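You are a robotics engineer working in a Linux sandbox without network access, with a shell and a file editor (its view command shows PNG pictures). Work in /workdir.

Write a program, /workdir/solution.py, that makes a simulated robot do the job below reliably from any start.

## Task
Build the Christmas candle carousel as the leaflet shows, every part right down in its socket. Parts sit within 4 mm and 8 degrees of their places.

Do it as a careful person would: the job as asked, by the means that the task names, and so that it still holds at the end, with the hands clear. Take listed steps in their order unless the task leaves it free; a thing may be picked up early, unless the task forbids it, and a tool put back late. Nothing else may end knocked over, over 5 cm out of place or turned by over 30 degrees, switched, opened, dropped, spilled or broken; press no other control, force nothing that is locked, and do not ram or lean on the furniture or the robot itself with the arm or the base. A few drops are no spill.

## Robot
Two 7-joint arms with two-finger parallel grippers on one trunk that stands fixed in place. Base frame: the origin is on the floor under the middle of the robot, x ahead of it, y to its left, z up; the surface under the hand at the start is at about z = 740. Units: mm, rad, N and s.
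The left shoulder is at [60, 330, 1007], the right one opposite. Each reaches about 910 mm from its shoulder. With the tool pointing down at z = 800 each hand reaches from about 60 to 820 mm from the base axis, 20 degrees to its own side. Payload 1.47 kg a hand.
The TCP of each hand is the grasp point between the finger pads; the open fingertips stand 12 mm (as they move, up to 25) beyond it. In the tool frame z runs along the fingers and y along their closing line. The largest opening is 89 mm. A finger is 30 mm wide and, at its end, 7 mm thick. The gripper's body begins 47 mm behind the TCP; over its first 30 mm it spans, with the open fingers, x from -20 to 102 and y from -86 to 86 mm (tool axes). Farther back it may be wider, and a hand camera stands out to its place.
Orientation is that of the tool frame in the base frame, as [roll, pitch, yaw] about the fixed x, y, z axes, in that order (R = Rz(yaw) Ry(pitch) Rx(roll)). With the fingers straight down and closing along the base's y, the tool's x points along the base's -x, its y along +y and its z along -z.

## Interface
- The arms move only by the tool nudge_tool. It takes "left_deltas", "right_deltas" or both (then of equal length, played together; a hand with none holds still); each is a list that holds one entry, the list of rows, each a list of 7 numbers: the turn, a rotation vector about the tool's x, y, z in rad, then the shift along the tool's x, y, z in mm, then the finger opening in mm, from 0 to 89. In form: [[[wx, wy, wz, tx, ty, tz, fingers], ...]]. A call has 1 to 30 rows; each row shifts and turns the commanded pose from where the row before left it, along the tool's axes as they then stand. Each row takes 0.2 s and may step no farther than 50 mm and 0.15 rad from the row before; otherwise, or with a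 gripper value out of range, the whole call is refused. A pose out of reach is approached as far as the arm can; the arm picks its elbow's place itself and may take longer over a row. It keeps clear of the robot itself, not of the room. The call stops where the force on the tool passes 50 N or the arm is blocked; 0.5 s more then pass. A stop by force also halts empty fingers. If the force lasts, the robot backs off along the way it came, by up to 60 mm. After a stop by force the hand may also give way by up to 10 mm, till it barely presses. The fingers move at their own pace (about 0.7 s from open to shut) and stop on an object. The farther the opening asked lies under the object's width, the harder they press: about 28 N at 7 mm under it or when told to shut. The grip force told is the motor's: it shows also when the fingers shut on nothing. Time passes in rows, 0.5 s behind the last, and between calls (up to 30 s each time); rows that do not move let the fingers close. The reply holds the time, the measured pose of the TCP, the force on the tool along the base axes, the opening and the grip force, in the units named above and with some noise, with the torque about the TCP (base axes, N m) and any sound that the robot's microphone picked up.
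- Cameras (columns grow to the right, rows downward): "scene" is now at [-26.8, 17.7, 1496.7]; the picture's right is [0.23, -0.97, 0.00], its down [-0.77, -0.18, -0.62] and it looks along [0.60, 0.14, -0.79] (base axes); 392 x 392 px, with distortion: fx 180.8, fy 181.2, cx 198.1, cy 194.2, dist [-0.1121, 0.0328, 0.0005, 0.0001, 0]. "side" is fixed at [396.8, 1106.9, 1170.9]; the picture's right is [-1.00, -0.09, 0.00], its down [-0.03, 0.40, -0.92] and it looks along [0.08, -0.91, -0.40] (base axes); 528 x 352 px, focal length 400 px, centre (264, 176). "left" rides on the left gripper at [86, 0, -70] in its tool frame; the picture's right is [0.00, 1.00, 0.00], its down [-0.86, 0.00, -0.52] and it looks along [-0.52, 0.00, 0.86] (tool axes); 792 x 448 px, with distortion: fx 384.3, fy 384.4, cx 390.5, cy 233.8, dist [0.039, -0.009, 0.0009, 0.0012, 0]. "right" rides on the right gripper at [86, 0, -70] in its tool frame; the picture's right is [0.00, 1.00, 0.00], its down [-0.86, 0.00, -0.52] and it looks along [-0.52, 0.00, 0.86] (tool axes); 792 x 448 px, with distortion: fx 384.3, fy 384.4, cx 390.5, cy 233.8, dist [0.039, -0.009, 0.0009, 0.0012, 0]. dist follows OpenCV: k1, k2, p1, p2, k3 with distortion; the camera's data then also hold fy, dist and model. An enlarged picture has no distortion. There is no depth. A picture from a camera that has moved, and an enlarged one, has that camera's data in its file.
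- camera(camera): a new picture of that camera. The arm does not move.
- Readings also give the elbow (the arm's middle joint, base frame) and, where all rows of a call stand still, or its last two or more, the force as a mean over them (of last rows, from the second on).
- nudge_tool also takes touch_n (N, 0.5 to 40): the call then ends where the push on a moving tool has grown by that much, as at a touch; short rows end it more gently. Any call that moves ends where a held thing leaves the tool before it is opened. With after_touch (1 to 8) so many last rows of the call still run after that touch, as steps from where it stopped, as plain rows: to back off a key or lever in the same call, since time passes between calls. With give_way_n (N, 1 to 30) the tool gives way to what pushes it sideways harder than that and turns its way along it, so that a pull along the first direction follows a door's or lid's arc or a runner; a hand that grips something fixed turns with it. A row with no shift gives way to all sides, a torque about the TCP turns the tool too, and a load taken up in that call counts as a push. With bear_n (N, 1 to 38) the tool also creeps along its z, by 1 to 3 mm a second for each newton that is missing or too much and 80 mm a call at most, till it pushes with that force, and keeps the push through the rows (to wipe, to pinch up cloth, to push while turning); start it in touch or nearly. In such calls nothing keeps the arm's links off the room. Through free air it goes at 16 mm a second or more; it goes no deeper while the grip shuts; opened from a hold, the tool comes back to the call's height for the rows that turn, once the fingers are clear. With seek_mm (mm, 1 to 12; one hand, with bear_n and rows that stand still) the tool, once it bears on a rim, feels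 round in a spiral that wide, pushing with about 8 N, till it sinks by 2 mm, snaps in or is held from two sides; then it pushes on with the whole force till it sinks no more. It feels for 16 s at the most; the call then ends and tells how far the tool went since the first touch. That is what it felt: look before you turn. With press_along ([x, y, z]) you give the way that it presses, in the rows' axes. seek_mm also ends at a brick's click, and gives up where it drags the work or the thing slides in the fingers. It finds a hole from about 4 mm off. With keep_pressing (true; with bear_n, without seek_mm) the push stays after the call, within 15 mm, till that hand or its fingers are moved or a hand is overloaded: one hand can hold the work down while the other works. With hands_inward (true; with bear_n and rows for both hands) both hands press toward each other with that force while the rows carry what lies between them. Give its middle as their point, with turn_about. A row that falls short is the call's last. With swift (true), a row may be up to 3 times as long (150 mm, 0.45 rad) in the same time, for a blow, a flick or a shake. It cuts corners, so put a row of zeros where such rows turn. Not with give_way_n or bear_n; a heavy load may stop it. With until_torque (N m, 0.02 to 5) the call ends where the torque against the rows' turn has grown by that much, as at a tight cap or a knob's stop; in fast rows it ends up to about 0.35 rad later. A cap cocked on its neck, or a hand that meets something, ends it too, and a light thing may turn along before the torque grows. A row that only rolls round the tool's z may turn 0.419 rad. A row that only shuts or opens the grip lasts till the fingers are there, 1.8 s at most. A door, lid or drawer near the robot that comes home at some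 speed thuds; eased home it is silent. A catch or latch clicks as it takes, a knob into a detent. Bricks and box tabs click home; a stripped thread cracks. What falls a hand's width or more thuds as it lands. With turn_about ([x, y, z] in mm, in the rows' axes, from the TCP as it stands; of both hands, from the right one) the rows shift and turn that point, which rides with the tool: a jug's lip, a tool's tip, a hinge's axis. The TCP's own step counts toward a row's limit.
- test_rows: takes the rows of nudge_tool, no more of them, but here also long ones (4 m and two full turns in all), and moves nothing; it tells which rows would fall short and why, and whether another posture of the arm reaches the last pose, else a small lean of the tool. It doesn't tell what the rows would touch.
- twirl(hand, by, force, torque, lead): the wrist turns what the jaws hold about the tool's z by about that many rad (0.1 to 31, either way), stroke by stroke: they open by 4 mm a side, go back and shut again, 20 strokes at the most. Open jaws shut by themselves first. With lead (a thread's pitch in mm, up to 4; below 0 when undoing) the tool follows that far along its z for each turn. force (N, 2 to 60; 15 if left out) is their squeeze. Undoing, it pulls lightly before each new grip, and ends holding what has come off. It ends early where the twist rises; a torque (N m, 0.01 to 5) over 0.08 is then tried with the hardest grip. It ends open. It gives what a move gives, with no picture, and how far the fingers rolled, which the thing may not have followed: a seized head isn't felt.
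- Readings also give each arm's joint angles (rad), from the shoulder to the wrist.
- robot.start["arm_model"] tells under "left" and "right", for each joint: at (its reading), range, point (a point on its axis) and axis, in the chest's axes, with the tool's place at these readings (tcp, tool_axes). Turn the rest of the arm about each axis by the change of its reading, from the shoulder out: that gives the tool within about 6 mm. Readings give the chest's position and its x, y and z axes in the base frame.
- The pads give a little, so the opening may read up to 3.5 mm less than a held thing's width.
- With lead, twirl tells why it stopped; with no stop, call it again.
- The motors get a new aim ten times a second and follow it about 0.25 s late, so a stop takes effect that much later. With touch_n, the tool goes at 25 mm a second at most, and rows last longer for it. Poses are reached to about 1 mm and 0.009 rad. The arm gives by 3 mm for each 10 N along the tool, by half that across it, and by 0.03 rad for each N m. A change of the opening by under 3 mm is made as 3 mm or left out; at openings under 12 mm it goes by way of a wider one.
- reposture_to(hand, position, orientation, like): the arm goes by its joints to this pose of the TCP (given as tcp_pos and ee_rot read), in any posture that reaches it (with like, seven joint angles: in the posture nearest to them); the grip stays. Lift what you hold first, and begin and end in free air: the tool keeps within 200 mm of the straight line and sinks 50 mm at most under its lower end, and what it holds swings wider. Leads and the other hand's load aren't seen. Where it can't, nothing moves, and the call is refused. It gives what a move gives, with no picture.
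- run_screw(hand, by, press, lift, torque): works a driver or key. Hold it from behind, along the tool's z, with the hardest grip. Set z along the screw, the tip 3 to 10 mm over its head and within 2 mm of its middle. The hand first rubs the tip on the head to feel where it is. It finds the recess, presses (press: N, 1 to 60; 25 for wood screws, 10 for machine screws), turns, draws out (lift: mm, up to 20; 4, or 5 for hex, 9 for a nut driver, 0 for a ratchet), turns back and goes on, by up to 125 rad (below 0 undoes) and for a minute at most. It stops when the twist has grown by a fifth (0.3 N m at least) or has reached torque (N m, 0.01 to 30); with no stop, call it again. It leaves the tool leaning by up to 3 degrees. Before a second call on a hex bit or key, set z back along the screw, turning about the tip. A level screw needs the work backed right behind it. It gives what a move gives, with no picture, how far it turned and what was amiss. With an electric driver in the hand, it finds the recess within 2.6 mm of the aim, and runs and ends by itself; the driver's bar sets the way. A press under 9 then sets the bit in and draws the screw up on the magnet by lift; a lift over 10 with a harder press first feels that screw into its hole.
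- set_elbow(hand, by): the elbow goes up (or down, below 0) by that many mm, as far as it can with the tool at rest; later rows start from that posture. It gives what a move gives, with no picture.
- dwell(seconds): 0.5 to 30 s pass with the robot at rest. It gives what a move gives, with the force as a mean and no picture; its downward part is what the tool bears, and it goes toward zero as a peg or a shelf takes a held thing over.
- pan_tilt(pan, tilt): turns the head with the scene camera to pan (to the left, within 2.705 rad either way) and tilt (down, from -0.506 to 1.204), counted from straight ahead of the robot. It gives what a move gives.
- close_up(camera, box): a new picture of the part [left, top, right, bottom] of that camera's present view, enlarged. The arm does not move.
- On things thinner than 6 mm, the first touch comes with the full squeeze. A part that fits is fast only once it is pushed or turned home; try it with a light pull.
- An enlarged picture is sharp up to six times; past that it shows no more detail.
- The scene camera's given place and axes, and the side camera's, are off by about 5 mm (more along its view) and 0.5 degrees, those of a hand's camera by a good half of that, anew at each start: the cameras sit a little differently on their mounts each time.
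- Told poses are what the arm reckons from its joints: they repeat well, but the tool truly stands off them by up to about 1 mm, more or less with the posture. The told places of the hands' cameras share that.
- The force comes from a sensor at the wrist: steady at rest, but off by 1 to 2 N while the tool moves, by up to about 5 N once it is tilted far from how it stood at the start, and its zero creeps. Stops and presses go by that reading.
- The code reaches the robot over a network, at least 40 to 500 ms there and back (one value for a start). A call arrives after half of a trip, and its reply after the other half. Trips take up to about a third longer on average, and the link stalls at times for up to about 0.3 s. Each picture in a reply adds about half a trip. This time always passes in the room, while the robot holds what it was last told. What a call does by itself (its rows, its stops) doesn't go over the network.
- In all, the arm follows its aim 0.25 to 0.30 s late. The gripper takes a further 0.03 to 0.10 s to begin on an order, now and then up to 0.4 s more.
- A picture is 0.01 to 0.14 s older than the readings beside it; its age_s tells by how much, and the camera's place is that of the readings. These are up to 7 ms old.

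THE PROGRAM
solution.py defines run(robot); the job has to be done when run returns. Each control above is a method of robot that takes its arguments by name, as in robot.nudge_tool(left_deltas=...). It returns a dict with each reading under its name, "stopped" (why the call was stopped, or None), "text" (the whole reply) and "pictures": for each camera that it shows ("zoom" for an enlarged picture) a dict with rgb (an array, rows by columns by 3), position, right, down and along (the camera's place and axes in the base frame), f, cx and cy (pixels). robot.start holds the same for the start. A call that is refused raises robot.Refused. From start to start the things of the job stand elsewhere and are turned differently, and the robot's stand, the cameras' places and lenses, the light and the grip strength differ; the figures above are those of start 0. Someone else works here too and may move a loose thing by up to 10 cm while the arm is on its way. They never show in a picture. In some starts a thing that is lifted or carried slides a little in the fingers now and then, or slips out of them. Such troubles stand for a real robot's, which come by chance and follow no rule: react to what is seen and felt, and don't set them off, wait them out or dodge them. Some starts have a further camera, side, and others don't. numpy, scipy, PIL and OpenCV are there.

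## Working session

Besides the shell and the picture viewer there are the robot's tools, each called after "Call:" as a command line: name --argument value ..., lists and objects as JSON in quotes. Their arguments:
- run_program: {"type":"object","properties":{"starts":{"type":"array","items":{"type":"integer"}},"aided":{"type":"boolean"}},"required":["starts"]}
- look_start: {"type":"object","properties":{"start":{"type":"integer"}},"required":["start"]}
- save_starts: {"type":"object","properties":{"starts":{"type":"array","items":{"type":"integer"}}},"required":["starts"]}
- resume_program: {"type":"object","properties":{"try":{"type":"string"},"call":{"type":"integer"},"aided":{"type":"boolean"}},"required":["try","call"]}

Start 0 reads:
time_s: 0.0
left_tcp_pos: [445.8, 355.7, 1004.1]
left_ee_rot: [3.141, 0.0, 3.142]
left_force: [0.0, 0.0, 0.0]
left_ft_torque: [0.0, 0.0, 0.0]
left_finger_gap: 88.8
left_grasp_force: 0.0
left_joint angles: [-1.005, -0.457, 0.803, 2.229, 0.34, 1.26, 2.777]
left_elbow: [40.2, 228.2, 1286.1]
right_tcp_pos: [451.6, -101.2, 1027.1]
right_ee_rot: [3.14, 0.0, 3.142]
right_force: [0.0, 0.0, 0.0]
right_ft_torque: [0.0, 0.0, 0.0]
right_finger_gap: 88.8
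right_grasp_force: 0.0
right_joint angles: [0.531, -0.084, -0.002, 1.962, 0.0, 1.264, -2.613]
right_elbow: [83.9, -315.9, 1303.2]
chest position: [-0.0, 0.1, 1007.0]
chest axes: [[1.0, 0.0, 0.0], [0.0, 1.0, 0.0], [0.0, 0.0, 1.0]]
head pan, tilt: [0.23, 0.908]
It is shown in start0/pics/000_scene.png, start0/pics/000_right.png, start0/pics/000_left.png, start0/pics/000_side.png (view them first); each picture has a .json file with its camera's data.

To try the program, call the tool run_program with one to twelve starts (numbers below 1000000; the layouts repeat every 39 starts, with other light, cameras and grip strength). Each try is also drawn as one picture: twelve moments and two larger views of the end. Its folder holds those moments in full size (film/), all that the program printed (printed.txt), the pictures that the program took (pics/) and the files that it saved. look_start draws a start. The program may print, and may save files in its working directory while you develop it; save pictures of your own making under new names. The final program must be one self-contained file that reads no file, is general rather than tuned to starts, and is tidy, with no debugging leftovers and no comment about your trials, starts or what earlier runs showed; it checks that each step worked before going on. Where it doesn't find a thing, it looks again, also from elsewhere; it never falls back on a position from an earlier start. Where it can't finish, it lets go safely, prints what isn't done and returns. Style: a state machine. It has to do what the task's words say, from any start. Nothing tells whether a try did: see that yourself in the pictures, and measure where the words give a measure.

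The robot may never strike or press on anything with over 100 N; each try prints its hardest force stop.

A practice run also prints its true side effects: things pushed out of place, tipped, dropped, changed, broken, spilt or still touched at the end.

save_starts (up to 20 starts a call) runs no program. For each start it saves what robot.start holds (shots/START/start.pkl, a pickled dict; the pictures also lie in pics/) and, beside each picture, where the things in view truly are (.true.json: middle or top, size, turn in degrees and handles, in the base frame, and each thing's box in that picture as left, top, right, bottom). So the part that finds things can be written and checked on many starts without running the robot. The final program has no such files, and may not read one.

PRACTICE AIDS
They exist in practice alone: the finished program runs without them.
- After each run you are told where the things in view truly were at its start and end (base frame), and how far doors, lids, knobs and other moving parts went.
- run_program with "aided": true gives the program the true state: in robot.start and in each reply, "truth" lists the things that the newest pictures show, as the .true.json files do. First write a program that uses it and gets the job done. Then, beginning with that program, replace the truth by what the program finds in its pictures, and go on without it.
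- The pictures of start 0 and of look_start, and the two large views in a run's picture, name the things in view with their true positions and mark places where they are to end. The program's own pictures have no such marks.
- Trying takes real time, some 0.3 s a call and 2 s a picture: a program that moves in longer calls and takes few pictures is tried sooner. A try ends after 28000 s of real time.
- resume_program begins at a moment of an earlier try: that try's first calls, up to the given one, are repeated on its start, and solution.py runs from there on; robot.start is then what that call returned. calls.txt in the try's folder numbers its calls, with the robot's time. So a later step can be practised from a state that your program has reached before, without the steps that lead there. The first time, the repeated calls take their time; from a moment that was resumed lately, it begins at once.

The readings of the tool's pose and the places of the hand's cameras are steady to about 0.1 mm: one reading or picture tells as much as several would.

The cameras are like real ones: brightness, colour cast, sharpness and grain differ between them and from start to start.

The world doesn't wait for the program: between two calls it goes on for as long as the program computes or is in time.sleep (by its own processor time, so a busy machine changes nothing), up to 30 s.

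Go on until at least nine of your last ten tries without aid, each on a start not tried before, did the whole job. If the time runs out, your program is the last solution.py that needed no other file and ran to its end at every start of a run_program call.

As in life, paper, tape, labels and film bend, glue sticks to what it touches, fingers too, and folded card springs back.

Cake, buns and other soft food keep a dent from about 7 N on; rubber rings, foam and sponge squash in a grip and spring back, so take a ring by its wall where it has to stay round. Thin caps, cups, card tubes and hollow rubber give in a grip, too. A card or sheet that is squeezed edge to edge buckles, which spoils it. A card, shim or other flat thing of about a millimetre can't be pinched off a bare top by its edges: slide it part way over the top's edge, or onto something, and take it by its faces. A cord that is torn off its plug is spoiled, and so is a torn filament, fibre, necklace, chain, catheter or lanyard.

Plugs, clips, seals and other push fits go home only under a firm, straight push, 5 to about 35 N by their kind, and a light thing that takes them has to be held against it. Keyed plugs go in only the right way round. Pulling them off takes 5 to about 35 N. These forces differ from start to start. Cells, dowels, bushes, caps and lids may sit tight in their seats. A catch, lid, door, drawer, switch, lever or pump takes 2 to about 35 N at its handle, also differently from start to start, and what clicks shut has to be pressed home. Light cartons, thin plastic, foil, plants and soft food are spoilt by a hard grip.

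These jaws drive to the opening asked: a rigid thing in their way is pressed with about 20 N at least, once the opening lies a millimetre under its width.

```bash
cd /workdir; ls -laR . | head -50; cat start0/pics/*.json; nproc; free -g; python3 -c "import cv2, numpy, scipy, sys; print(cv2.__version__, numpy.__version__, scipy.__version__, sys.version)"
```

```text
.:
total 16
drwxr-xr-x  4 agent agent 4096 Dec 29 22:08 .
drwxr-xr-x 22 root  root  4096 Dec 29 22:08 ..
drwxr-xr-x  2 agent agent 4096 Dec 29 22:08 pics
drwxr-xr-x  3 agent agent 4096 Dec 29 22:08 start0

./pics:
total 8
drwxr-xr-x 2 agent agent 4096 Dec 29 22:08 .
drwxr-xr-x 4 agent agent 4096 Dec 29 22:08 ..

./start0:
total 12
drwxr-xr-x 3 agent agent 4096 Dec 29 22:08 .
drwxr-xr-x 4 agent agent 4096 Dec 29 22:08 ..
drwxr-xr-x 2 agent agent 4096 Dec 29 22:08 pics

./start0/pics:
total 1420
drwxr-xr-x 2 agent agent   4096 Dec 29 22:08 .
drwxr-xr-x 3 agent agent   4096 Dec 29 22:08 ..
-rw-r--r-- 1 agent agent    271 Jan  1  1970 000_left.json
-rw-r--r-- 1 agent agent 494969 Jan  1  1970 000_left.png
-rw-r--r-- 1 agent agent    272 Jan  1  1970 000_right.json
-rw-r--r-- 1 agent agent 372459 Jan  1  1970 000_right.png
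-rw-r--r-- 1 agent agent    271 Jan  1  1970 000_scene.json
-rw-r--r-- 1 agent agent 237546 Jan  1  1970 000_scene.png
-rw-r--r-- 1 agent agent    197 Jan  1  1970 000_side.json
-rw-r--r-- 1 agent agent 323107 Jan  1  1970 000_side.png
{"position": [359.5, 356.2, 1074.6], "right": [-0.0013, 1.0, -0.0013], "down": [0.8551, 0.0018, 0.5185], "along": [0.5185, -0.0005, -0.8551], "f": 384.3, "cx": 390.5, "cy": 233.8, "fy": 384.4, "dist": [0.039, -0.009, 0.0009, 0.0012, 0], "model": "radial", "age_s": 0.045}{"position": [367.0, -101.5, 1098.0], "right": [-0.0005, 1.0, -0.0004], "down": [0.8548, 0.0007, 0.5189], "along": [0.5189, -0.0001, -0.8548], "f": 384.3, "cx": 390.5, "cy": 233.8, "fy": 384.4, "dist": [0.039, -0.009, 0.0009, 0.0012, 0], "model": "radial", "age_s": 0.027}{"position": [-26.8, 17.7, 1496.7], "right": [0.2291, -0.9734, 0.0], "down": [-0.7673, -0.1806, -0.6153], "along": [0.5989, 0.141, -0.7883], "f": 180.8, "cx": 198.1, "cy": 194.2, "fy": 181.2, "dist": [-0.1121, 0.0328, 0.0005, 0.0001, 0], "model": "radial", "age_s": 0.05}{"position": [396.8, 1106.9, 1170.9], "right": [-0.9964, -0.0851, 0.0], "down": [-0.0341, 0.3996, -0.916], "along": [0.0779, -0.9127, -0.4011], "f": 400.0, "cx": 264.0, "cy": 176.0, "age_s": 0.047}2
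               total        used        free      shared  buff/cache   available
Mem:               3           0           3           0           0           3
Swap:              0           0           0
4.12.0 2.3.5 1.16.1 3.13.15 (main, Aug  5 2026, 12:25:43) [GCC 15.3.0]
```

View /workdir/start0/pics/000_scene.png

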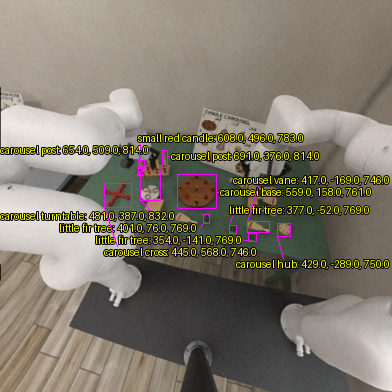

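View /workdir/start0/pics/000_right.png

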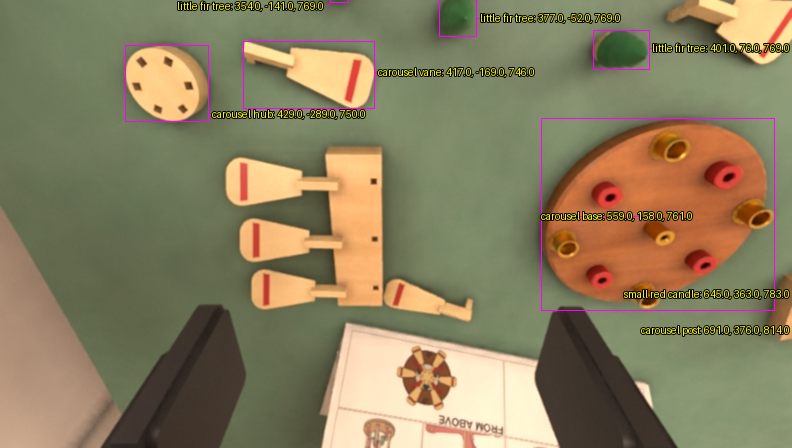

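View /workdir/start0/pics/000_left.png

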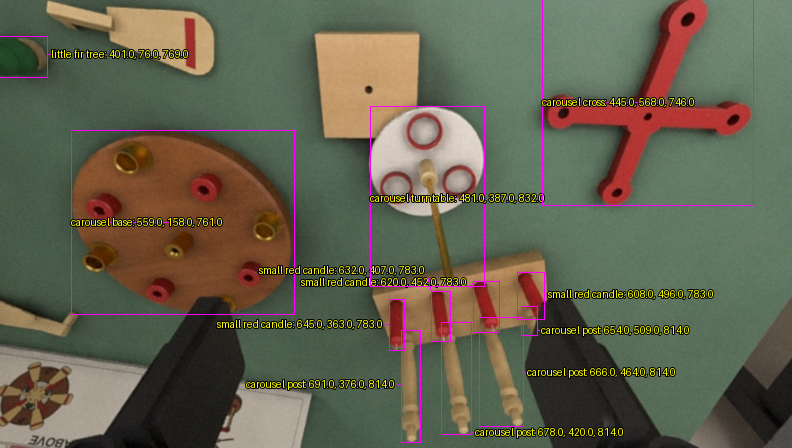

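View /workdir/start0/pics/000_side.png

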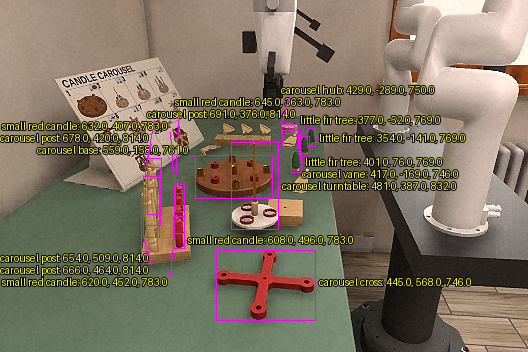

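Call:
save_starts --starts '[0,1,2,3,4,5,6,7,8,9,10,11,12,13,14,15,16,17,18,19]'

```text
shots/0: start.pkl, pics/000_scene.true.json, pics/000_right.true.json, pics/000_left.true.json, pics/000_side.true.json
shots/1: start.pkl, pics/000_scene.true.json, pics/000_right.true.json, pics/000_left.true.json, pics/000_side.true.json
shots/2: start.pkl, pics/000_scene.true.json, pics/000_right.true.json, pics/000_left.true.json, pics/000_side.true.json
shots/3: start.pkl, pics/000_scene.true.json, pics/000_right.true.json, pics/000_left.true.json, pics/000_side.true.json
shots/4: start.pkl, pics/000_scene.true.json, pics/000_right.true.json, pics/000_left.true.json, pics/000_side.true.json
shots/5: start.pkl, pics/000_scene.true.json, pics/000_right.true.json, pics/000_left.true.json, pics/000_side.true.json
shots/6: start.pkl, pics/000_scene.true.json, pics/000_right.true.json, pics/000_left.true.json, pics/000_side.true.json
shots/7: start.pkl, pics/000_scene.true.json, pics/000_right.true.json, pics/000_left.true.json, pics/000_side.true.json
shots/8: start.pkl, pics/000_scene.true.json, pics/000_right.true.json, pics/000_left.true.json, pics/000_side.true.json
shots/9: start.pkl, pics/000_scene.true.json, pics/000_right.true.json, pics/000_left.true.json, pics/000_side.true.json
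shots/10: start.pkl, pics/000_scene.true.json, pics/000_right.true.json, pics/000_left.true.json, pics/000_side.true.json
shots/11: start.pkl, pics/000_scene.true.json, pics/000_right.true.json, pics/000_left.true.json, pics/000_side.true.json
shots/12: start.pkl, pics/000_scene.true.json, pics/000_right.true.json, pics/000_left.true.json, pics/000_side.true.json
shots/13: start.pkl, pics/000_scene.true.json, pics/000_right.true.json, pics/000_left.true.json, pics/000_side.true.json
shots/14: start.pkl, pics/000_scene.true.json, pics/000_right.true.json, pics/000_left.true.json, pics/000_side.true.json
shots/15: start.pkl, pics/000_scene.true.json, pics/000_right.true.json, pics/000_left.true.json, pics/000_side.true.json
shots/16: start.pkl, pics/000_scene.true.json, pics/000_right.true.json, pics/000_left.true.json, pics/000_side.true.json
shots/17: start.pkl, pics/000_scene.true.json, pics/000_right.true.json, pics/000_left.true.json, pics/000_side.true.json
shots/18: start.pkl, pics/000_scene.true.json, pics/000_right.true.json, pics/000_left.true.json, pics/000_side.true.json
shots/19: start.pkl, pics/000_scene.true.json, pics/000_right.true.json, pics/000_left.true.json, pics/000_side.true.json
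```

```bash
cd /workdir; ls -R shots | head -40; df -h . | tail -1
```

```text
shots:
0
1
10
11
12
13
14
15
16
17
18
19
2
3
4
5
6
7
8
9

shots/0:
pics
start.pkl

shots/0/pics:
000_left.json
000_left.png
000_left.true.json
000_right.json
000_right.png
000_right.true.json
000_scene.json
000_scene.png
000_scene.true.json
000_side.json
000_side.png
000_side.true.json

/dev/vda        252G  1.4G   80G   2% /
```

Call:
save_starts --starts '[20,21,22,23,24,25,26,27,28,29,30,31,32,33,34,35,36,37,38]'

```text
shots/20: start.pkl, pics/000_scene.true.json, pics/000_right.true.json, pics/000_left.true.json, pics/000_side.true.json
shots/21: start.pkl, pics/000_scene.true.json, pics/000_right.true.json, pics/000_left.true.json, pics/000_side.true.json
shots/22: start.pkl, pics/000_scene.true.json, pics/000_right.true.json, pics/000_left.true.json, pics/000_side.true.json
shots/23: start.pkl, pics/000_scene.true.json, pics/000_right.true.json, pics/000_left.true.json, pics/000_side.true.json
shots/24: start.pkl, pics/000_scene.true.json, pics/000_right.true.json, pics/000_left.true.json, pics/000_side.true.json
shots/25: start.pkl, pics/000_scene.true.json, pics/000_right.true.json, pics/000_left.true.json, pics/000_side.true.json
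shots/26: start.pkl, pics/000_scene.true.json, pics/000_right.true.json, pics/000_left.true.json, pics/000_side.true.json
shots/27: start.pkl, pics/000_scene.true.json, pics/000_right.true.json, pics/000_left.true.json, pics/000_side.true.json
shots/28: start.pkl, pics/000_scene.true.json, pics/000_right.true.json, pics/000_left.true.json, pics/000_side.true.json
shots/29: start.pkl, pics/000_scene.true.json, pics/000_right.true.json, pics/000_left.true.json, pics/000_side.true.json
shots/30: start.pkl, pics/000_scene.true.json, pics/000_right.true.json, pics/000_left.true.json, pics/000_side.true.json
shots/31: start.pkl, pics/000_scene.true.json, pics/000_right.true.json, pics/000_left.true.json, pics/000_side.true.json
shots/32: start.pkl, pics/000_scene.true.json, pics/000_right.true.json, pics/000_left.true.json, pics/000_side.true.json
shots/33: start.pkl, pics/000_scene.true.json, pics/000_right.true.json, pics/000_left.true.json, pics/000_side.true.json
shots/34: start.pkl, pics/000_scene.true.json, pics/000_right.true.json, pics/000_left.true.json, pics/000_side.true.json
shots/35: start.pkl, pics/000_scene.true.json, pics/000_right.true.json, pics/000_left.true.json, pics/000_side.true.json
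shots/36: start.pkl, pics/000_scene.true.json, pics/000_right.true.json, pics/000_left.true.json, pics/000_side.true.json
shots/37: start.pkl, pics/000_scene.true.json, pics/000_right.true.json, pics/000_left.true.json, pics/000_side.true.json
shots/38: start.pkl, pics/000_scene.true.json, pics/000_right.true.json, pics/000_left.true.json, pics/000_side.true.json
```

```bash
cd /workdir; cat shots/0/pics/000_scene.true.json; echo; cat shots/0/pics/000_right.true.json; echo; python3 -c "
import pickle
d=pickle.load(open('shots/0/start.pkl','rb'))
for k,v in d.items():
    if k!='pictures': print(k, v)
for k,v in d['pictures'].items(): print(k, {a:(b if a!='rgb' else b.shape) for a,b in v.items()})
"
```

```text
{"time_s": 0.0, "things": [{"name": "carousel base", "centre": [559.0, 158.0, 761.0], "size": [200.0, 200.0, 42.0], "yaw": -78.0, "tilt": 0, "foot_top_z": [740.0, 782.0], "box": [177, 174, 216, 208]}, {"name": "carousel post", "centre": [654.0, 509.0, 814.0], "size": [16.0, 16.0, 134.0], "yaw": -74.0, "tilt": 0, "foot_top_z": [747.0, 881.0], "box": [139, 160, 144, 168]}, {"name": "small red candle", "centre": [608.0, 496.0, 783.0], "size": [14.0, 14.0, 77.0], "yaw": -74.0, "tilt": 0, "foot_top_z": [745.0, 822.0], "box": [138, 165, 142, 175]}, {"name": "carousel post", "centre": [666.0, 464.0, 814.0], "size": [16.0, 16.0, 134.0], "yaw": -74.0, "tilt": 0, "foot_top_z": [747.0, 881.0]}, {"name": "small red candle", "centre": [620.0, 452.0, 783.0], "size": [14.0, 14.0, 77.0], "yaw": -74.0, "tilt": 0, "foot_top_z": [745.0, 822.0]}, {"name": "carousel post", "centre": [678.0, 420.0, 814.0], "size": [16.0, 16.0, 134.0], "yaw": -74.0, "tilt": 0, "foot_top_z": [747.0, 881.0]}, {"name": "small red candle", "centre": [632.0, 407.0, 783.0], "size": [14.0, 14.0, 77.0], "yaw":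 -74.0, "tilt": 0, "foot_top_z": [745.0, 822.0]}, {"name": "carousel post", "centre": [691.0, 376.0, 814.0], "size": [16.0, 16.0, 134.0], "yaw": -74.0, "tilt": 0, "foot_top_z": [747.0, 881.0], "box": [162, 150, 167, 167]}, {"name": "small red candle", "centre": [645.0, 363.0, 783.0], "size": [14.0, 14.0, 77.0], "yaw": -74.0, "tilt": 0, "foot_top_z": [745.0, 822.0]}, {"name": "carousel turntable", "centre": [481.0, 387.0, 832.0], "size": [96.0, 96.0, 185.0], "yaw": 96.0, "tilt": 0, "foot_top_z": [740.0, 925.0], "box": [140, 171, 160, 200]}, {"name": "little fir tree", "centre": [354.0, -141.0, 769.0], "size": [27.0, 27.0, 59.0], "yaw": -85.0, "tilt": 0, "foot_top_z": [740.0, 799.0], "box": [248, 233, 256, 241]}, {"name": "little fir tree", "centre": [401.0, 76.0, 769.0], "size": [27.0, 27.0, 59.0], "yaw": -96.0, "tilt": 0, "foot_top_z": [740.0, 799.0], "box": [203, 214, 209, 223]}, {"name": "little fir tree", "centre": [377.0, -52.0, 769.0], "size": [27.0, 27.0, 59.0], "yaw": 57.0, "tilt": 0, "foot_top_z": [740.0, 799.0], "box": [229, 225, 236, 233]}, {"name": "carousel cross", "centre": [445.0, 568.0, 746.0], "size": [123.0, 123.0, 12.0], "yaw": -48.0, "tilt": 0, "foot_top_z": [740.0, 752.0], "box": [104, 183, 131, 207]}, {"name": "carousel hub", "centre": [429.0, -289.0, 750.0], "size": [56.0, 56.0, 20.0], "yaw": 32.0, "tilt": 0, "foot_top_z": [740.0, 760.0], "box": [277, 223, 290, 236]}, {"name": "carousel vane", "centre": [417.0, -169.0, 746.0], "size": [104.0, 39.0, 31.0], "yaw": 73.0, "tilt": 31, "foot_top_z": [714.0, 778.0], "box": [247, 221, 269, 232]}]}
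{"time_s": 0.0, "things": [{"name": "carousel base", "centre": [559.0, 158.0, 761.0], "size": [200.0, 200.0, 42.0], "yaw": -78.0, "tilt": 0, "foot_top_z": [740.0, 782.0], "box": [541, 118, 774, 310]}, {"name": "carousel post", "centre": [654.0, 509.0, 814.0], "size": [16.0, 16.0, 134.0], "yaw": -74.0, "tilt": 0, "foot_top_z": [747.0, 881.0]}, {"name": "small red candle", "centre": [608.0, 496.0, 783.0], "size": [14.0, 14.0, 77.0], "yaw": -74.0, "tilt": 0, "foot_top_z": [745.0, 822.0]}, {"name": "carousel post", "centre": [666.0, 464.0, 814.0], "size": [16.0, 16.0, 134.0], "yaw": -74.0, "tilt": 0, "foot_top_z": [747.0, 881.0]}, {"name": "small red candle", "centre": [620.0, 452.0, 783.0], "size": [14.0, 14.0, 77.0], "yaw": -74.0, "tilt": 0, "foot_top_z": [745.0, 822.0]}, {"name": "carousel post", "centre": [678.0, 420.0, 814.0], "size": [16.0, 16.0, 134.0], "yaw": -74.0, "tilt": 0, "foot_top_z": [747.0, 881.0]}, {"name": "small red candle", "centre": [632.0, 407.0, 783.0], "size": [14.0, 14.0, 77.0], "yaw": -74.0, "tilt": 0, "foot_top_z": [745.0, 822.0]}, {"name": "carousel post", "centre": [691.0, 376.0, 814.0], "size": [16.0, 16.0, 134.0], "yaw": -74.0, "tilt": 0, "foot_top_z": [747.0, 881.0], "box": [796, 321, 819, 345]}, {"name": "small red candle", "centre": [645.0, 363.0, 783.0], "size": [14.0, 14.0, 77.0], "yaw": -74.0, "tilt": 0, "foot_top_z": [745.0, 822.0], "box": [808, 289, 819, 305]}, {"name": "carousel turntable", "centre": [481.0, 387.0, 832.0], "size": [96.0, 96.0, 185.0], "yaw": 96.0, "tilt": 0, "foot_top_z": [740.0, 925.0]}, {"name": "little fir tree", "centre": [354.0, -141.0, 769.0], "size": [27.0, 27.0, 59.0], "yaw": -85.0, "tilt": 0, "foot_top_z": [740.0, 799.0], "box": [330, -2, 348, 2]}, {"name": "little fir tree", "centre": [401.0, 76.0, 769.0], "size":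 [27.0, 27.0, 59.0], "yaw": -96.0, "tilt": 0, "foot_top_z": [740.0, 799.0], "box": [593, 30, 649, 69]}, {"name": "little fir tree", "centre": [377.0, -52.0, 769.0], "size": [27.0, 27.0, 59.0], "yaw": 57.0, "tilt": 0, "foot_top_z": [740.0, 799.0], "box": [439, -2, 476, 36]}, {"name": "carousel cross", "centre": [445.0, 568.0, 746.0], "size": [123.0, 123.0, 12.0], "yaw": -48.0, "tilt": 0, "foot_top_z": [740.0, 752.0]}, {"name": "carousel hub", "centre": [429.0, -289.0, 750.0], "size": [56.0, 56.0, 20.0], "yaw": 32.0, "tilt": 0, "foot_top_z": [740.0, 760.0], "box": [125, 45, 208, 121]}, {"name": "carousel vane", "centre": [417.0, -169.0, 746.0], "size": [104.0, 39.0, 31.0], "yaw": 73.0, "tilt": 31, "foot_top_z": [714.0, 778.0], "box": [243, 41, 374, 108]}]}
stopped None
text time_s: 0.0
left_tcp_pos: [445.8, 355.7, 1004.1]
left_ee_rot: [3.141, 0.0, 3.142]
left_force: [0.0, 0.0, 0.0]
left_ft_torque: [0.0, 0.0, 0.0]
left_finger_gap: 88.8
left_grasp_force: 0.0
left_joint angles: [-1.005, -0.457, 0.803, 2.229, 0.34, 1.26, 2.777]
left_elbow: [40.2, 228.2, 1286.1]
right_tcp_pos: [451.6, -101.2, 1027.1]
right_ee_rot: [3.14, 0.0, 3.142]
right_force: [0.0, 0.0, 0.0]
right_ft_torque: [0.0, 0.0, 0.0]
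right_finger_gap: 88.8
right_grasp_force: 0.0
right_joint angles: [0.531, -0.084, -0.002, 1.962, 0.0, 1.264, -2.613]
right_elbow: [83.9, -315.9, 1303.2]
chest position: [-0.0, 0.1, 1007.0]
chest axes: [[1.0, 0.0, 0.0], [0.0, 1.0, 0.0], [0.0, 0.0, 1.0]]
head pan, tilt: [0.23, 0.908]
time_s 0.0
left_tcp_pos [445.8, 355.7, 1004.1]
left_ee_rot [3.141, 0.0, 3.142]
left_force [0.0, 0.0, 0.0]
left_ft_torque [0.0, 0.0, 0.0]
left_finger_gap 88.8
left_grasp_force 0.0
left_joint angles [-1.005, -0.457, 0.803, 2.229, 0.34, 1.26, 2.777]
left_elbow [40.2, 228.2, 1286.1]
right_tcp_pos [451.6, -101.2, 1027.1]
right_ee_rot [3.14, 0.0, 3.142]
right_force [0.0, 0.0, 0.0]
right_ft_torque [0.0, 0.0, 0.0]
right_finger_gap 88.8
right_grasp_force 0.0
right_joint angles [0.531, -0.084, -0.002, 1.962, 0.0, 1.264, -2.613]
right_elbow [83.9, -315.9, 1303.2]
chest position [-0.0, 0.1, 1007.0]
chest axes [[1.0, 0.0, 0.0], [0.0, 1.0, 0.0], [0.0, 0.0, 1.0]]
head pan, tilt [0.23, 0.908]
arm_model {'left': {'at': [-1.00601, -0.4578, 0.80215, 2.22879, 0.34016, 1.26065, 2.7763], 'range': [[-3.05433, 3.05433], [-2.02458, 2.05949], [-3.05433, 3.05433], [-0.05236, 3.15905], [-3.05433, 3.05433], [-1.65806, 3.10669], [-3.05433, 3.05433]], 'point': [[60.0, 330.0, 0.0], [60.0, 330.0, 0.0], [-9.3, 220.6, 262.8], [40.1, 228.1, 279.0], [374.7, 328.6, 243.9], [374.7, 328.6, 243.9], [445.7, 355.8, 146.9]], 'axis': [[0.0, 0.0, -1.0], [-0.8447, 0.5353, 0.0], [0.2366, 0.3733, -0.897], [-0.2421, 0.9168, 0.3177], [-0.8892, -0.3407, 0.3054], [-0.3578, 0.9338, -0.0001], [0.0001, 0.0001, 1.0]], 'slides': [False, False, False, False, False, False, False], 'tcp': [445.7, 355.7, -2.9], 'tool_axes': [[-1.0, -0.0006, 0.0001], [-0.0006, 1.0, -0.0001], [-0.0001, -0.0001, -1.0]]}, 'right': {'at': [0.52988, -0.08447, -0.00157, 1.96175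, 0.00087, 1.26397, -2.61293], 'range': [[-3.05433, 3.05433], [-2.02458, 2.05949], [-3.05433, 3.05433], [-0.05236, 3.15905], [-3.05433, 3.05433], [-1.65806, 3.10669], [-3.05433, 3.05433]], 'point': [[60.0, -330.0, 0.0], [60.0, -330.0, 0.0], [38.7, -342.5, 292.0], [83.8, -316.1, 296.4], [386.0, -139.7, 266.9], [386.0, -139.7, 266.9], [451.7, -101.4, 170.0]], 'axis': [[0.0, 0.0, 1.0], [-0.5054, 0.8629, 0.0], [-0.0728, -0.0427, 0.9964], [-0.5041, 0.8637, 0.0001], [0.8234, 0.4806, -0.3017], [-0.5039, 0.8638, 0.0009], [-0.0001, 0.0009, -1.0]], 'slides': [False, False, False, False, False, False, False], 'tcp': [451.7, -101.2, 20.2], 'tool_axes': [[-1.0, 0.0006, 0.0001], [0.0006, 1.0, 0.0009], [-0.0001, 0.0009, -1.0]]}}
scene {'position': array([ -26.8,   17.7, 1496.7]), 'right': array([ 0.2291, -0.9734,  0.    ]), 'down': array([-0.7673, -0.1806, -0.6153]), 'along': array([ 0.5989,  0.141 , -0.7883]), 'f': 180.8, 'cx': 198.1, 'cy': 194.2, 'fy': 181.2, 'dist': array([-1.121e-01,  3.280e-02,  5.000e-04,  1.000e-04,  0.000e+00]), 'model': 'radial', 'age_s': 0.05, 'rgb': (392, 392, 3)}
right {'position': array([ 367. , -101.5, 1098. ]), 'right': array([-5.e-04,  1.e+00, -4.e-04]), 'down': array([8.548e-01, 7.000e-04, 5.189e-01]), 'along': array([ 5.189e-01, -1.000e-04, -8.548e-01]), 'f': 384.3, 'cx': 390.5, 'cy': 233.8, 'fy': 384.4, 'dist': array([ 0.039 , -0.009 ,  0.0009,  0.0012,  0.    ]), 'model': 'radial', 'age_s': 0.027, 'rgb': (448, 792, 3)}
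left {'position': array([ 359.5,  356.2, 1074.6]), 'right': array([-0.0013,  1.    , -0.0013]), 'down': array([0.8551, 0.0018, 0.5185]), 'along': array([ 5.185e-01, -5.000e-04, -8.551e-01]), 'f': 384.3, 'cx': 390.5, 'cy': 233.8, 'fy': 384.4, 'dist': array([ 0.039 , -0.009 ,  0.0009,  0.0012,  0.    ]), 'model': 'radial', 'age_s': 0.045, 'rgb': (448, 792, 3)}
side {'position': array([ 396.8, 1106.9, 1170.9]), 'right': array([-0.9964, -0.0851,  0.    ]), 'down': array([-0.0341,  0.3996, -0.916 ]), 'along': array([ 0.0779, -0.9127, -0.4011]), 'f': 400.0, 'cx': 264.0, 'cy': 176.0, 'age_s': 0.047, 'rgb': (352, 528, 3)}
```

```bash
cd /workdir; cat > mont.py <<'EOF'
import sys, cv2, numpy as np
def mont(files, cols, out, scale=1.0):
    ims=[cv2.imread(f) for f in files]
    ims=[i for i in ims if i is not None]
    h=max(i.shape[0] for i in ims); w=max(i.shape[1] for i in ims)
    rows=(len(ims)+cols-1)//cols
    M=np.zeros((rows*h,cols*w,3),np.uint8)
    for k,i in enumerate(ims):
        r,c=divmod(k,cols); M[r*h:r*h+i.shape[0], c*w:c*w+i.shape[1]]=i
    if scale!=1: M=cv2.resize(M,None,fx=scale,fy=scale,interpolation=cv2.INTER_AREA if scale<1 else cv2.INTER_CUBIC)
    cv2.imwrite(out,M)
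if __name__=='__main__':
    mont(sys.argv[4:],int(sys.argv[1]),sys.argv[3],float(sys.argv[2]))
EOF
mkdir -p tmp
python3 mont.py 4 0.9 tmp/m.png $(for i in 0 1 2 3 4 5 6 7 8 9 10 11; do echo shots/$i/pics/000_side.png; done)
python3 - <<'EOF'
import json,glob,pickle
for s in range(39):
    th={}
    for f in glob.glob(f'/workdir/shots/{s}/pics/*.true.json'):
        for t in json.load(open(f))['things']:
            th[(t['name'],tuple(t['centre']))]=t
    d=pickle.load(open(f'/workdir/shots/{s}/start.pkl','rb'))
    out=[]
    for n in ['carousel base','carousel turntable','carousel cross','carousel hub','carousel vane']:
        for k,t in th.items():
            if k[0]==n: out.append(f"{n[9:12]}{[int(c) for c in t['centre']]}y{int(t['yaw'])}")
    print(s,len(th),list(d['pictures']).count('side'),' '.join(out).replace(', ',','))
EOF
```

```text
0 16 1 bas[559,158,761]y-78 tur[481,387,832]y96 cro[445,568,746]y-48 hub[429,-289,750]y32 van[417,-169,746]y73
1 16 1 bas[517,145,761]y-92 tur[410,330,837]y-99 cro[413,549,746]y136 hub[396,-218,750]y12 van[511,-95,762]y98
2 16 1 bas[509,14,761]y-81 tur[716,443,832]y85 cro[465,365,746]y57 hub[369,-319,750]y179 van[452,-316,746]y-110
3 16 1 bas[633,165,761]y-95 tur[458,204,832]y178 cro[615,640,746]y29 hub[519,-241,750]y10 van[611,-69,762]y90
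4 16 1 bas[573,175,761]y-93 tur[461,412,832]y129 cro[601,625,746]y76 hub[445,-122,750]y177 van[552,5,746]y134
5 16 1 bas[564,133,761]y177 tur[501,319,832]y-2 cro[438,575,746]y-175 hub[327,-158,750]y-131 van[745,-127,746]y-46
6 16 1 bas[675,107,761]y-177 tur[471,261,832]y-81 cro[581,521,746]y139 hub[455,-148,750]y-15 van[475,112,746]y103
7 16 1 bas[588,-8,761]y-74 tur[523,196,837]y-64 cro[529,406,746]y163 hub[505,-421,750]y152 van[454,-235,746]y172
8 16 1 bas[698,68,761]y-94 tur[508,192,832]y70 cro[589,524,746]y-2 hub[564,-251,750]y14 van[523,-130,746]y-133
9 16 1 bas[479,197,761]y-75 tur[743,519,832]y-69 cro[428,524,746]y99 hub[372,-95,750]y-31 van[456,-256,746]y-116
10 16 1 bas[582,-21,761]y171 tur[465,265,832]y-116 cro[471,442,746]y47 hub[391,-449,750]y-122 van[511,-219,762]y90
11 16 1 bas[580,46,761]y-110 tur[441,280,832]y-114 cro[448,481,746]y60 hub[376,-382,750]y-68 van[474,-148,746]y18
12 16 1 bas[656,57,761]y-101 tur[486,281,832]y-36 cro[602,476,746]y-180 hub[439,-414,750]y62 van[576,-128,746]y35
13 16 1 bas[549,113,761]y-93 tur[441,337,832]y138 cro[444,586,746]y14 hub[461,-356,750]y12 van[522,-77,762]y79
14 16 1 bas[429,55,761]y-81 tur[364,279,832]y-179 cro[345,478,746]y65 hub[292,-274,750]y-7 van[416,-145,762]y80
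15 16 1 bas[663,93,761]y-91 tur[538,291,832]y-60 cro[686,545,746]y31 hub[517,-342,750]y56 van[895,-110,746]y35
16 16 1 bas[601,56,761]y-21 tur[390,134,832]y-109 cro[436,443,746]y-34 hub[735,-326,750]y142 van[403,-225,746]y17
17 16 1 bas[662,104,761]y-81 tur[526,292,837]y-90 cro[520,448,746]y-100 hub[484,-271,750]y35 van[625,-95,762]y89
18 16 1 bas[600,31,761]y81 tur[480,268,832]y-89 cro[455,442,746]y-133 hub[428,-210,750]y-57 van[511,-169,762]y90
19 16 1 bas[652,41,761]y-94 tur[615,323,823]y-2 cro[576,469,746]y82 hub[488,-394,750]y97 van[484,-63,746]y-82
20 16 1 bas[732,194,761]y-88 tur[537,421,837]y-94 cro[625,670,746]y133 hub[644,-163,750]y-166 van[653,21,746]y37
21 16 1 bas[623,100,761]y-97 tur[432,217,832]y175 cro[504,471,746]y-58 hub[462,-236,750]y72 van[589,-396,746]y7
22 16 1 bas[564,44,761]y-93 tur[368,184,832]y-16 cro[468,381,746]y-44 hub[425,-344,750]y-10 van[511,-169,762]y90
23 16 1 bas[501,203,761]y-86 tur[405,469,832]y77 cro[441,658,746]y117 hub[367,-206,750]y154 van[522,-3,762]y90
24 16 1 bas[393,64,761]y171 tur[576,456,832]y90 cro[407,412,746]y10 hub[381,-226,750]y-102 van[463,-161,762]y90
25 16 1 bas[655,128,761]y169 tur[464,337,837]y-86 cro[520,514,746]y-41 hub[458,23,750]y161 van[487,-179,746]y-104
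26 16 1 bas[677,94,761]y-85 tur[579,317,832]y-91 cro[731,574,746]y-83 hub[514,-253,750]y60 van[512,-386,746]y-110
27 16 1 bas[557,41,761]y-83 tur[362,62,832]y-68 cro[458,531,746]y-176 hub[474,-468,750]y13 van[491,-140,746]y-140
28 16 1 bas[592,169,761]y-92 tur[440,490,832]y165 cro[627,631,746]y119 hub[417,-164,750]y107 van[630,-10,746]y-17
29 16 1 bas[508,152,761]y-86 tur[462,352,832]y46 cro[412,577,746]y155 hub[372,-78,750]y-171 van[511,-69,762]y90
30 16 1 bas[592,-3,761]y126 tur[363,148,832]y18 cro[448,394,746]y-74 hub[447,-418,750]y86 van[414,-313,746]y69
31 16 1 bas[468,-47,761]y-17 tur[286,146,832]y-89 cro[318,324,746]y-179 hub[296,-520,750]y33 van[427,-319,762]y95
32 16 1 bas[674,98,761]y-104 tur[476,267,837]y-79 cro[567,431,746]y124 hub[517,-375,750]y-152 van[667,-398,746]y-176
33 16 1 bas[522,-7,761]y-21 tur[438,228,837]y-73 cro[493,492,746]y23 hub[496,-504,750]y-28 van[402,-473,746]y-98
34 16 1 bas[523,173,761]y-89 tur[393,364,837]y-101 cro[496,611,746]y-177 hub[368,-176,750]y-55 van[431,3,746]y-42
35 16 1 bas[647,119,761]y-80 tur[771,534,832]y97 cro[558,460,746]y107 hub[500,-374,750]y-4 van[909,-180,746]y74
36 16 1 bas[569,121,761]y-92 tur[459,333,832]y91 cro[500,471,746]y-175 hub[315,-273,750]y114 van[402,-117,746]y-74
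37 16 1 bas[573,64,761]y-99 tur[519,230,823]y88 cro[489,477,746]y105 hub[471,-304,750]y-51 van[561,-119,762]y90
38 16 1 bas[629,186,761]y-80 tur[478,399,832]y22 cro[480,571,746]y170 hub[425,-215,750]y19 van[538,7,746]y133
```

View /workdir/tmp/m.png

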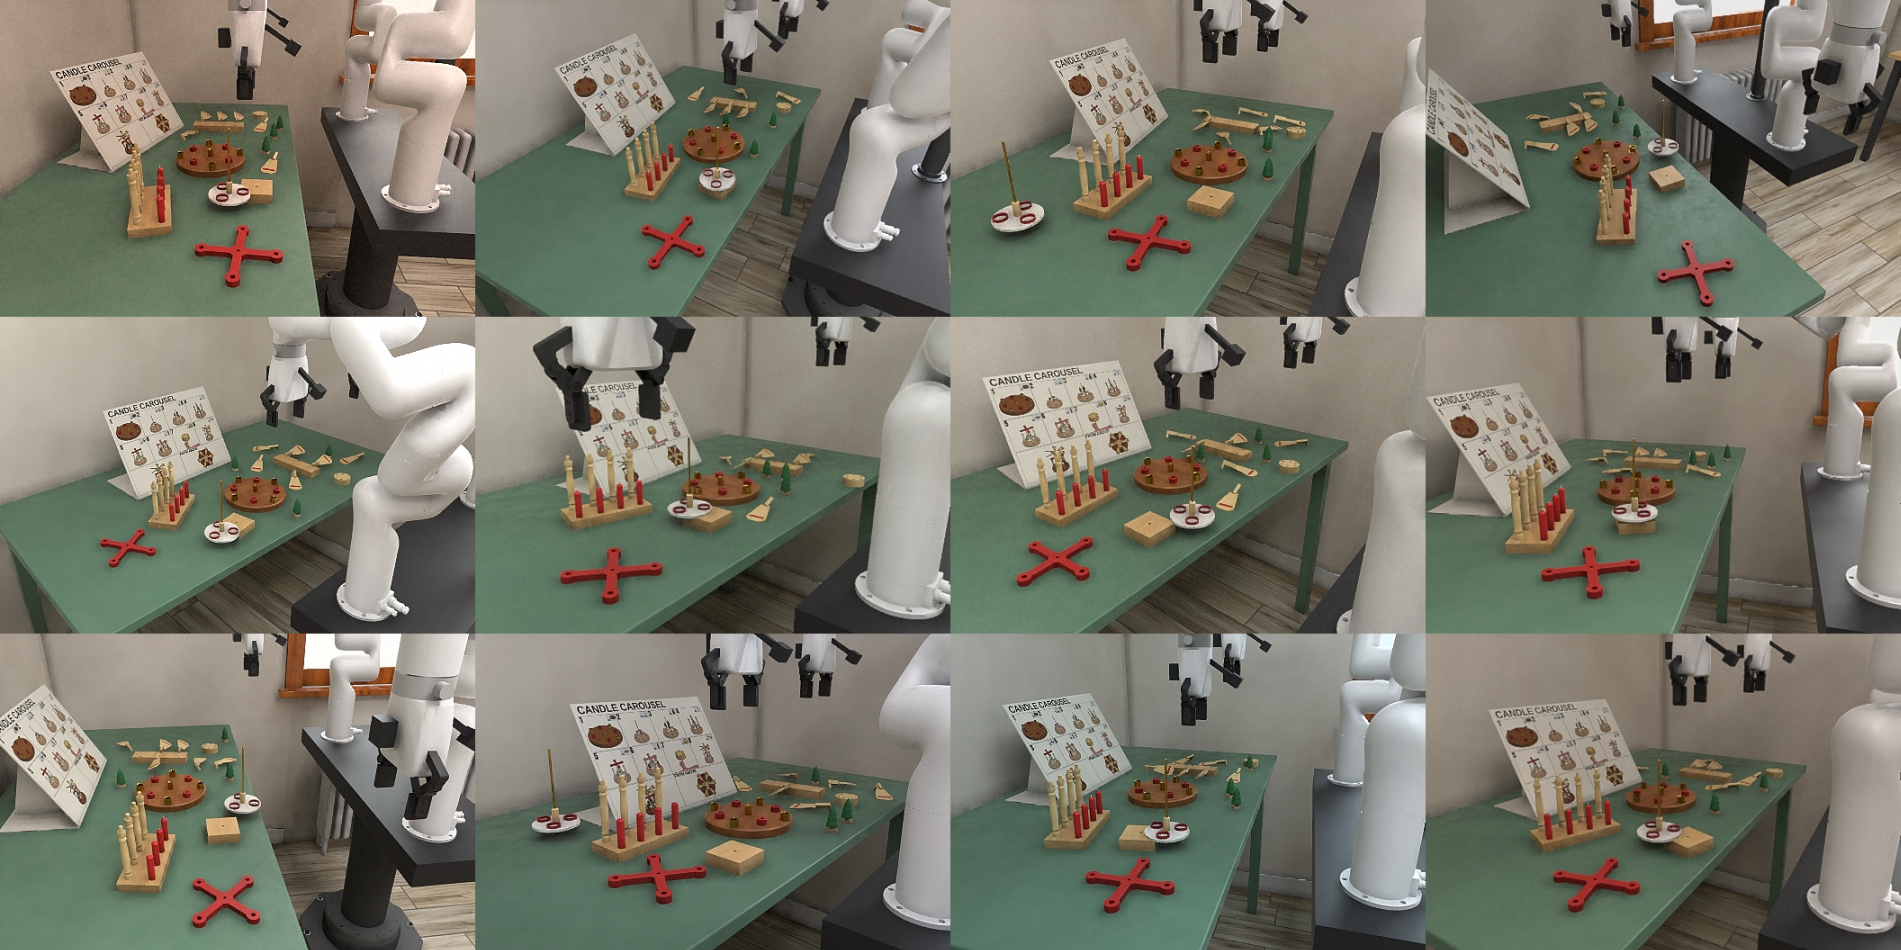

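```bash
cd /workdir; cat > solution.py <<'EOF'
import numpy as np, time
from scipy.spatial.transform import Rotation as Rot
def run(robot):
    print([m for m in dir(robot) if not m.startswith('_')])
    r=robot.close_up(camera='side', box=[50,50,210,190]); print(r['text']); print({k:v for k,v in r['pictures']['zoom'].items() if k!='rgb'}, r['pictures']['zoom']['rgb'].shape)
    r=robot.close_up(camera='scene', box=[190,100,280,180]); print(r['text'])
    # tilt right hand to look at leaflet
    rows=[[0,0.1,0,0,0,0,89]]*4
    r=robot.nudge_tool(right_deltas=[rows]); print(r['text']); print(r.keys(), r['pictures'].keys())
    r=robot.camera(camera='right'); print(r['text']); print(r.keys(), r['pictures'].keys())
    r=robot.close_up(camera='left', box=[60,120,310,330]); print({k:v for k,v in r['pictures']['zoom'].items() if k!='rgb'}, r['pictures']['zoom']['rgb'].shape)
    r=robot.close_up(camera='left', box=[340,90,520,300])
    r=robot.close_up(camera='left', box=[360,240,570,448])
    r=robot.test_rows(right_deltas=[[[0,0,0,-500,0,0,89]]]); print(r)
EOF
```

```text
(no output)
```

Call:
run_program --starts '[0]'

```text
start 0: the program ran to its end; ended at 5 s after 8 calls; force stops 0; side effects: none; picture: runs/003_start0/film.png
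truly, at the start (base frame, mm): carousel base middle [559.0, 158.0, 761.0], turned -78.0 degrees; carousel post middle [654.0, 509.0, 814.0], turned -74.0 degrees; small red candle middle [608.0, 496.0, 783.0], turned -74.0 degrees; carousel post middle [666.0, 464.0, 814.0], turned -74.0 degrees; small red candle middle [620.0, 452.0, 783.0], turned -74.0 degrees; carousel post middle [678.0, 420.0, 814.0], turned -74.0 degrees; small red candle middle [632.0, 407.0, 783.0], turned -74.0 degrees; carousel post middle [691.0, 376.0, 814.0], turned -74.0 degrees; small red candle middle [645.0, 363.0, 783.0], turned -74.0 degrees; carousel turntable middle [481.0, 387.0, 832.0], turned 96.0 degrees; little fir tree middle [354.0, -141.0, 769.0], turned -85.0 degrees; little fir tree middle [401.0, 76.0, 769.0], turned -96.0 degrees; little fir tree middle [377.0, -52.0, 769.0], turned 57.0 degrees; carousel cross middle [445.0, 568.0, 746.0], turned -48.0 degrees; carousel hub middle [429.0, -289.0, 750.0], turned 32.0 degrees; carousel vane middle [417.0, -169.0, 746.0], turned 73.0 degrees
truly, at the end (base frame, mm): carousel base middle [559.0, 158.0, 761.0], turned -78.0 degrees; carousel post middle [654.0, 509.0, 814.0], turned -74.0 degrees; small red candle middle [608.0, 496.0, 783.0], turned -74.0 degrees; carousel post middle [666.0, 464.0, 814.0], turned -74.0 degrees; small red candle middle [620.0, 452.0, 783.0], turned -74.0 degrees; carousel post middle [678.0, 420.0, 814.0], turned -74.0 degrees; small red candle middle [632.0, 407.0, 783.0], turned -74.0 degrees; carousel post middle [691.0, 376.0, 814.0], turned -74.0 degrees; small red candle middle [645.0, 363.0, 783.0], turned -74.0 degrees; carousel turntable middle [481.0, 387.0, 832.0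], turned 96.0 degrees; little fir tree middle [354.0, -141.0, 769.0], turned -85.0 degrees; little fir tree middle [401.0, 76.0, 769.0], turned -96.0 degrees; little fir tree middle [377.0, -52.0, 769.0], turned 57.0 degrees; carousel cross middle [445.0, 568.0, 746.0], turned -48.0 degrees; carousel hub middle [429.0, -289.0, 750.0], turned 32.0 degrees; carousel vane middle [417.0, -169.0, 746.0], turned 73.0 degrees
['Refused', 'start']
2.51 times; it has an f, cx and cy of its own
{'position': array([ 396.8, 1106.9, 1170.9]), 'right': array([-0.9964, -0.0851,  0.    ]), 'down': array([-0.0341,  0.3996, -0.916 ]), 'along': array([ 0.0779, -0.9127, -0.4011]), 'f': 1005.8, 'cx': 600.9, 'cy': 316.8, 'age_s': 0.046} (352, 528, 3)
4.14 times; it has an f, cx and cy of its own
time_s: 2.7
left_tcp_pos: [445.7, 355.8, 1004.1]
left_ee_rot: [3.141, 0.0, 3.142]
left_force: [0.0, 0.0, 0.0]
left_ft_torque: [0.02, 0.01, 0.0]
left_finger_gap: 88.8
left_grasp_force: 0.0
left_joint angles: [-1.005, -0.457, 0.803, 2.229, 0.34, 1.26, 2.777]
left_elbow: [40.2, 228.2, 1286.1]
right_tcp_pos: [451.3, -101.0, 1026.7]
right_ee_rot: [3.136, -0.401, -3.138]
right_force: [-0.3, 0.2, -0.2]
right_ft_torque: [-0.04, -0.04, 0.01]
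right_finger_gap: 88.8
right_grasp_force: 0.0
right_joint angles: [0.468, 0.223, -0.038, 1.569, 0.176, 1.712, -2.723]
right_elbow: [165.0, -279.0, 1280.9]
right joints allow a turn about the tool's z of: [5.934, -0.349]
chest position: [-0.0, 0.1, 1007.0]
chest axes: [[1.0, 0.0, 0.0001], [0.0, 1.0, 0.0], [-0.0001, 0.0, 1.0]]
head pan, tilt: [0.23, 0.908]
dict_keys(['stopped', 'text', 'time_s', 'left_tcp_pos', 'left_ee_rot', 'left_force', 'left_ft_torque', 'left_finger_gap', 'left_grasp_force', 'left_joint angles', 'left_elbow', 'right_tcp_pos', 'right_ee_rot', 'right_force', 'right_ft_torque', 'right_finger_gap', 'right_grasp_force', 'right_joint angles', 'right_elbow', "right joints allow a turn about the tool's z of", 'chest position', 'chest axes', 'head pan, tilt', 'pictures']) dict_keys([])
taken
dict_keys(['stopped', 'text', 'taken', 'pictures']) dict_keys(['right'])
{'position': array([ 359.6,  356.2, 1074.6]), 'right': array([-0.0013,  1.    , -0.0013]), 'down': array([0.8551, 0.0019, 0.5185]), 'along': array([ 5.185e-01, -5.000e-04, -8.551e-01]), 'f': 821.4, 'cx': 827.9, 'cy': 242.3, 'age_s': 0.051} (447, 792, 3)
{'stopped': None, 'text': 'right hand would fall short: row 1 (row 1: the arm is stretched; short by 328.0 mm and 0.0 rad; no clear posture reaches the last pose from here)', 'right hand would fall short': 'row 1 (row 1: the arm is stretched; short by 328.0 mm and 0.0 rad; no clear posture reaches the last pose from here)', 'pictures': {}}
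```

```bash
cd /workdir; ls -R runs/003_start0; cat runs/003_start0/calls.txt; python3 mont.py 2 1 tmp/m.png $(ls runs/003_start0/pics/*.png | grep -v 000_)
```

```text
runs/003_start0:
calls.txt
film
film.png
pics
printed.txt
solution.py

runs/003_start0/film:
00_0s.png
01_0s.png
02_0s.png
03_5s.png
04_5s.png
05_5s.png
06_5s.png
07_5s.png
08_5s.png
09_5s.png
10_5s.png
11_5s.png

runs/003_start0/pics:
000_left.json
000_left.png
000_right.json
000_right.png
000_scene.json
000_scene.png
000_side.json
000_side.png
001_zoom.json
001_zoom.png
002_zoom.json
002_zoom.png
004_right.json
004_right.png
005_zoom.json
005_zoom.png
006_zoom.json
006_zoom.png
007_zoom.json
007_zoom.png
1 0.2 s close_up
2 0.8 s close_up
3 2.7 s nudge_tool
4 3.1 s camera
5 3.6 s close_up
6 4.1 s close_up
7 4.6 s close_up
8 5.1 s test_rows
```

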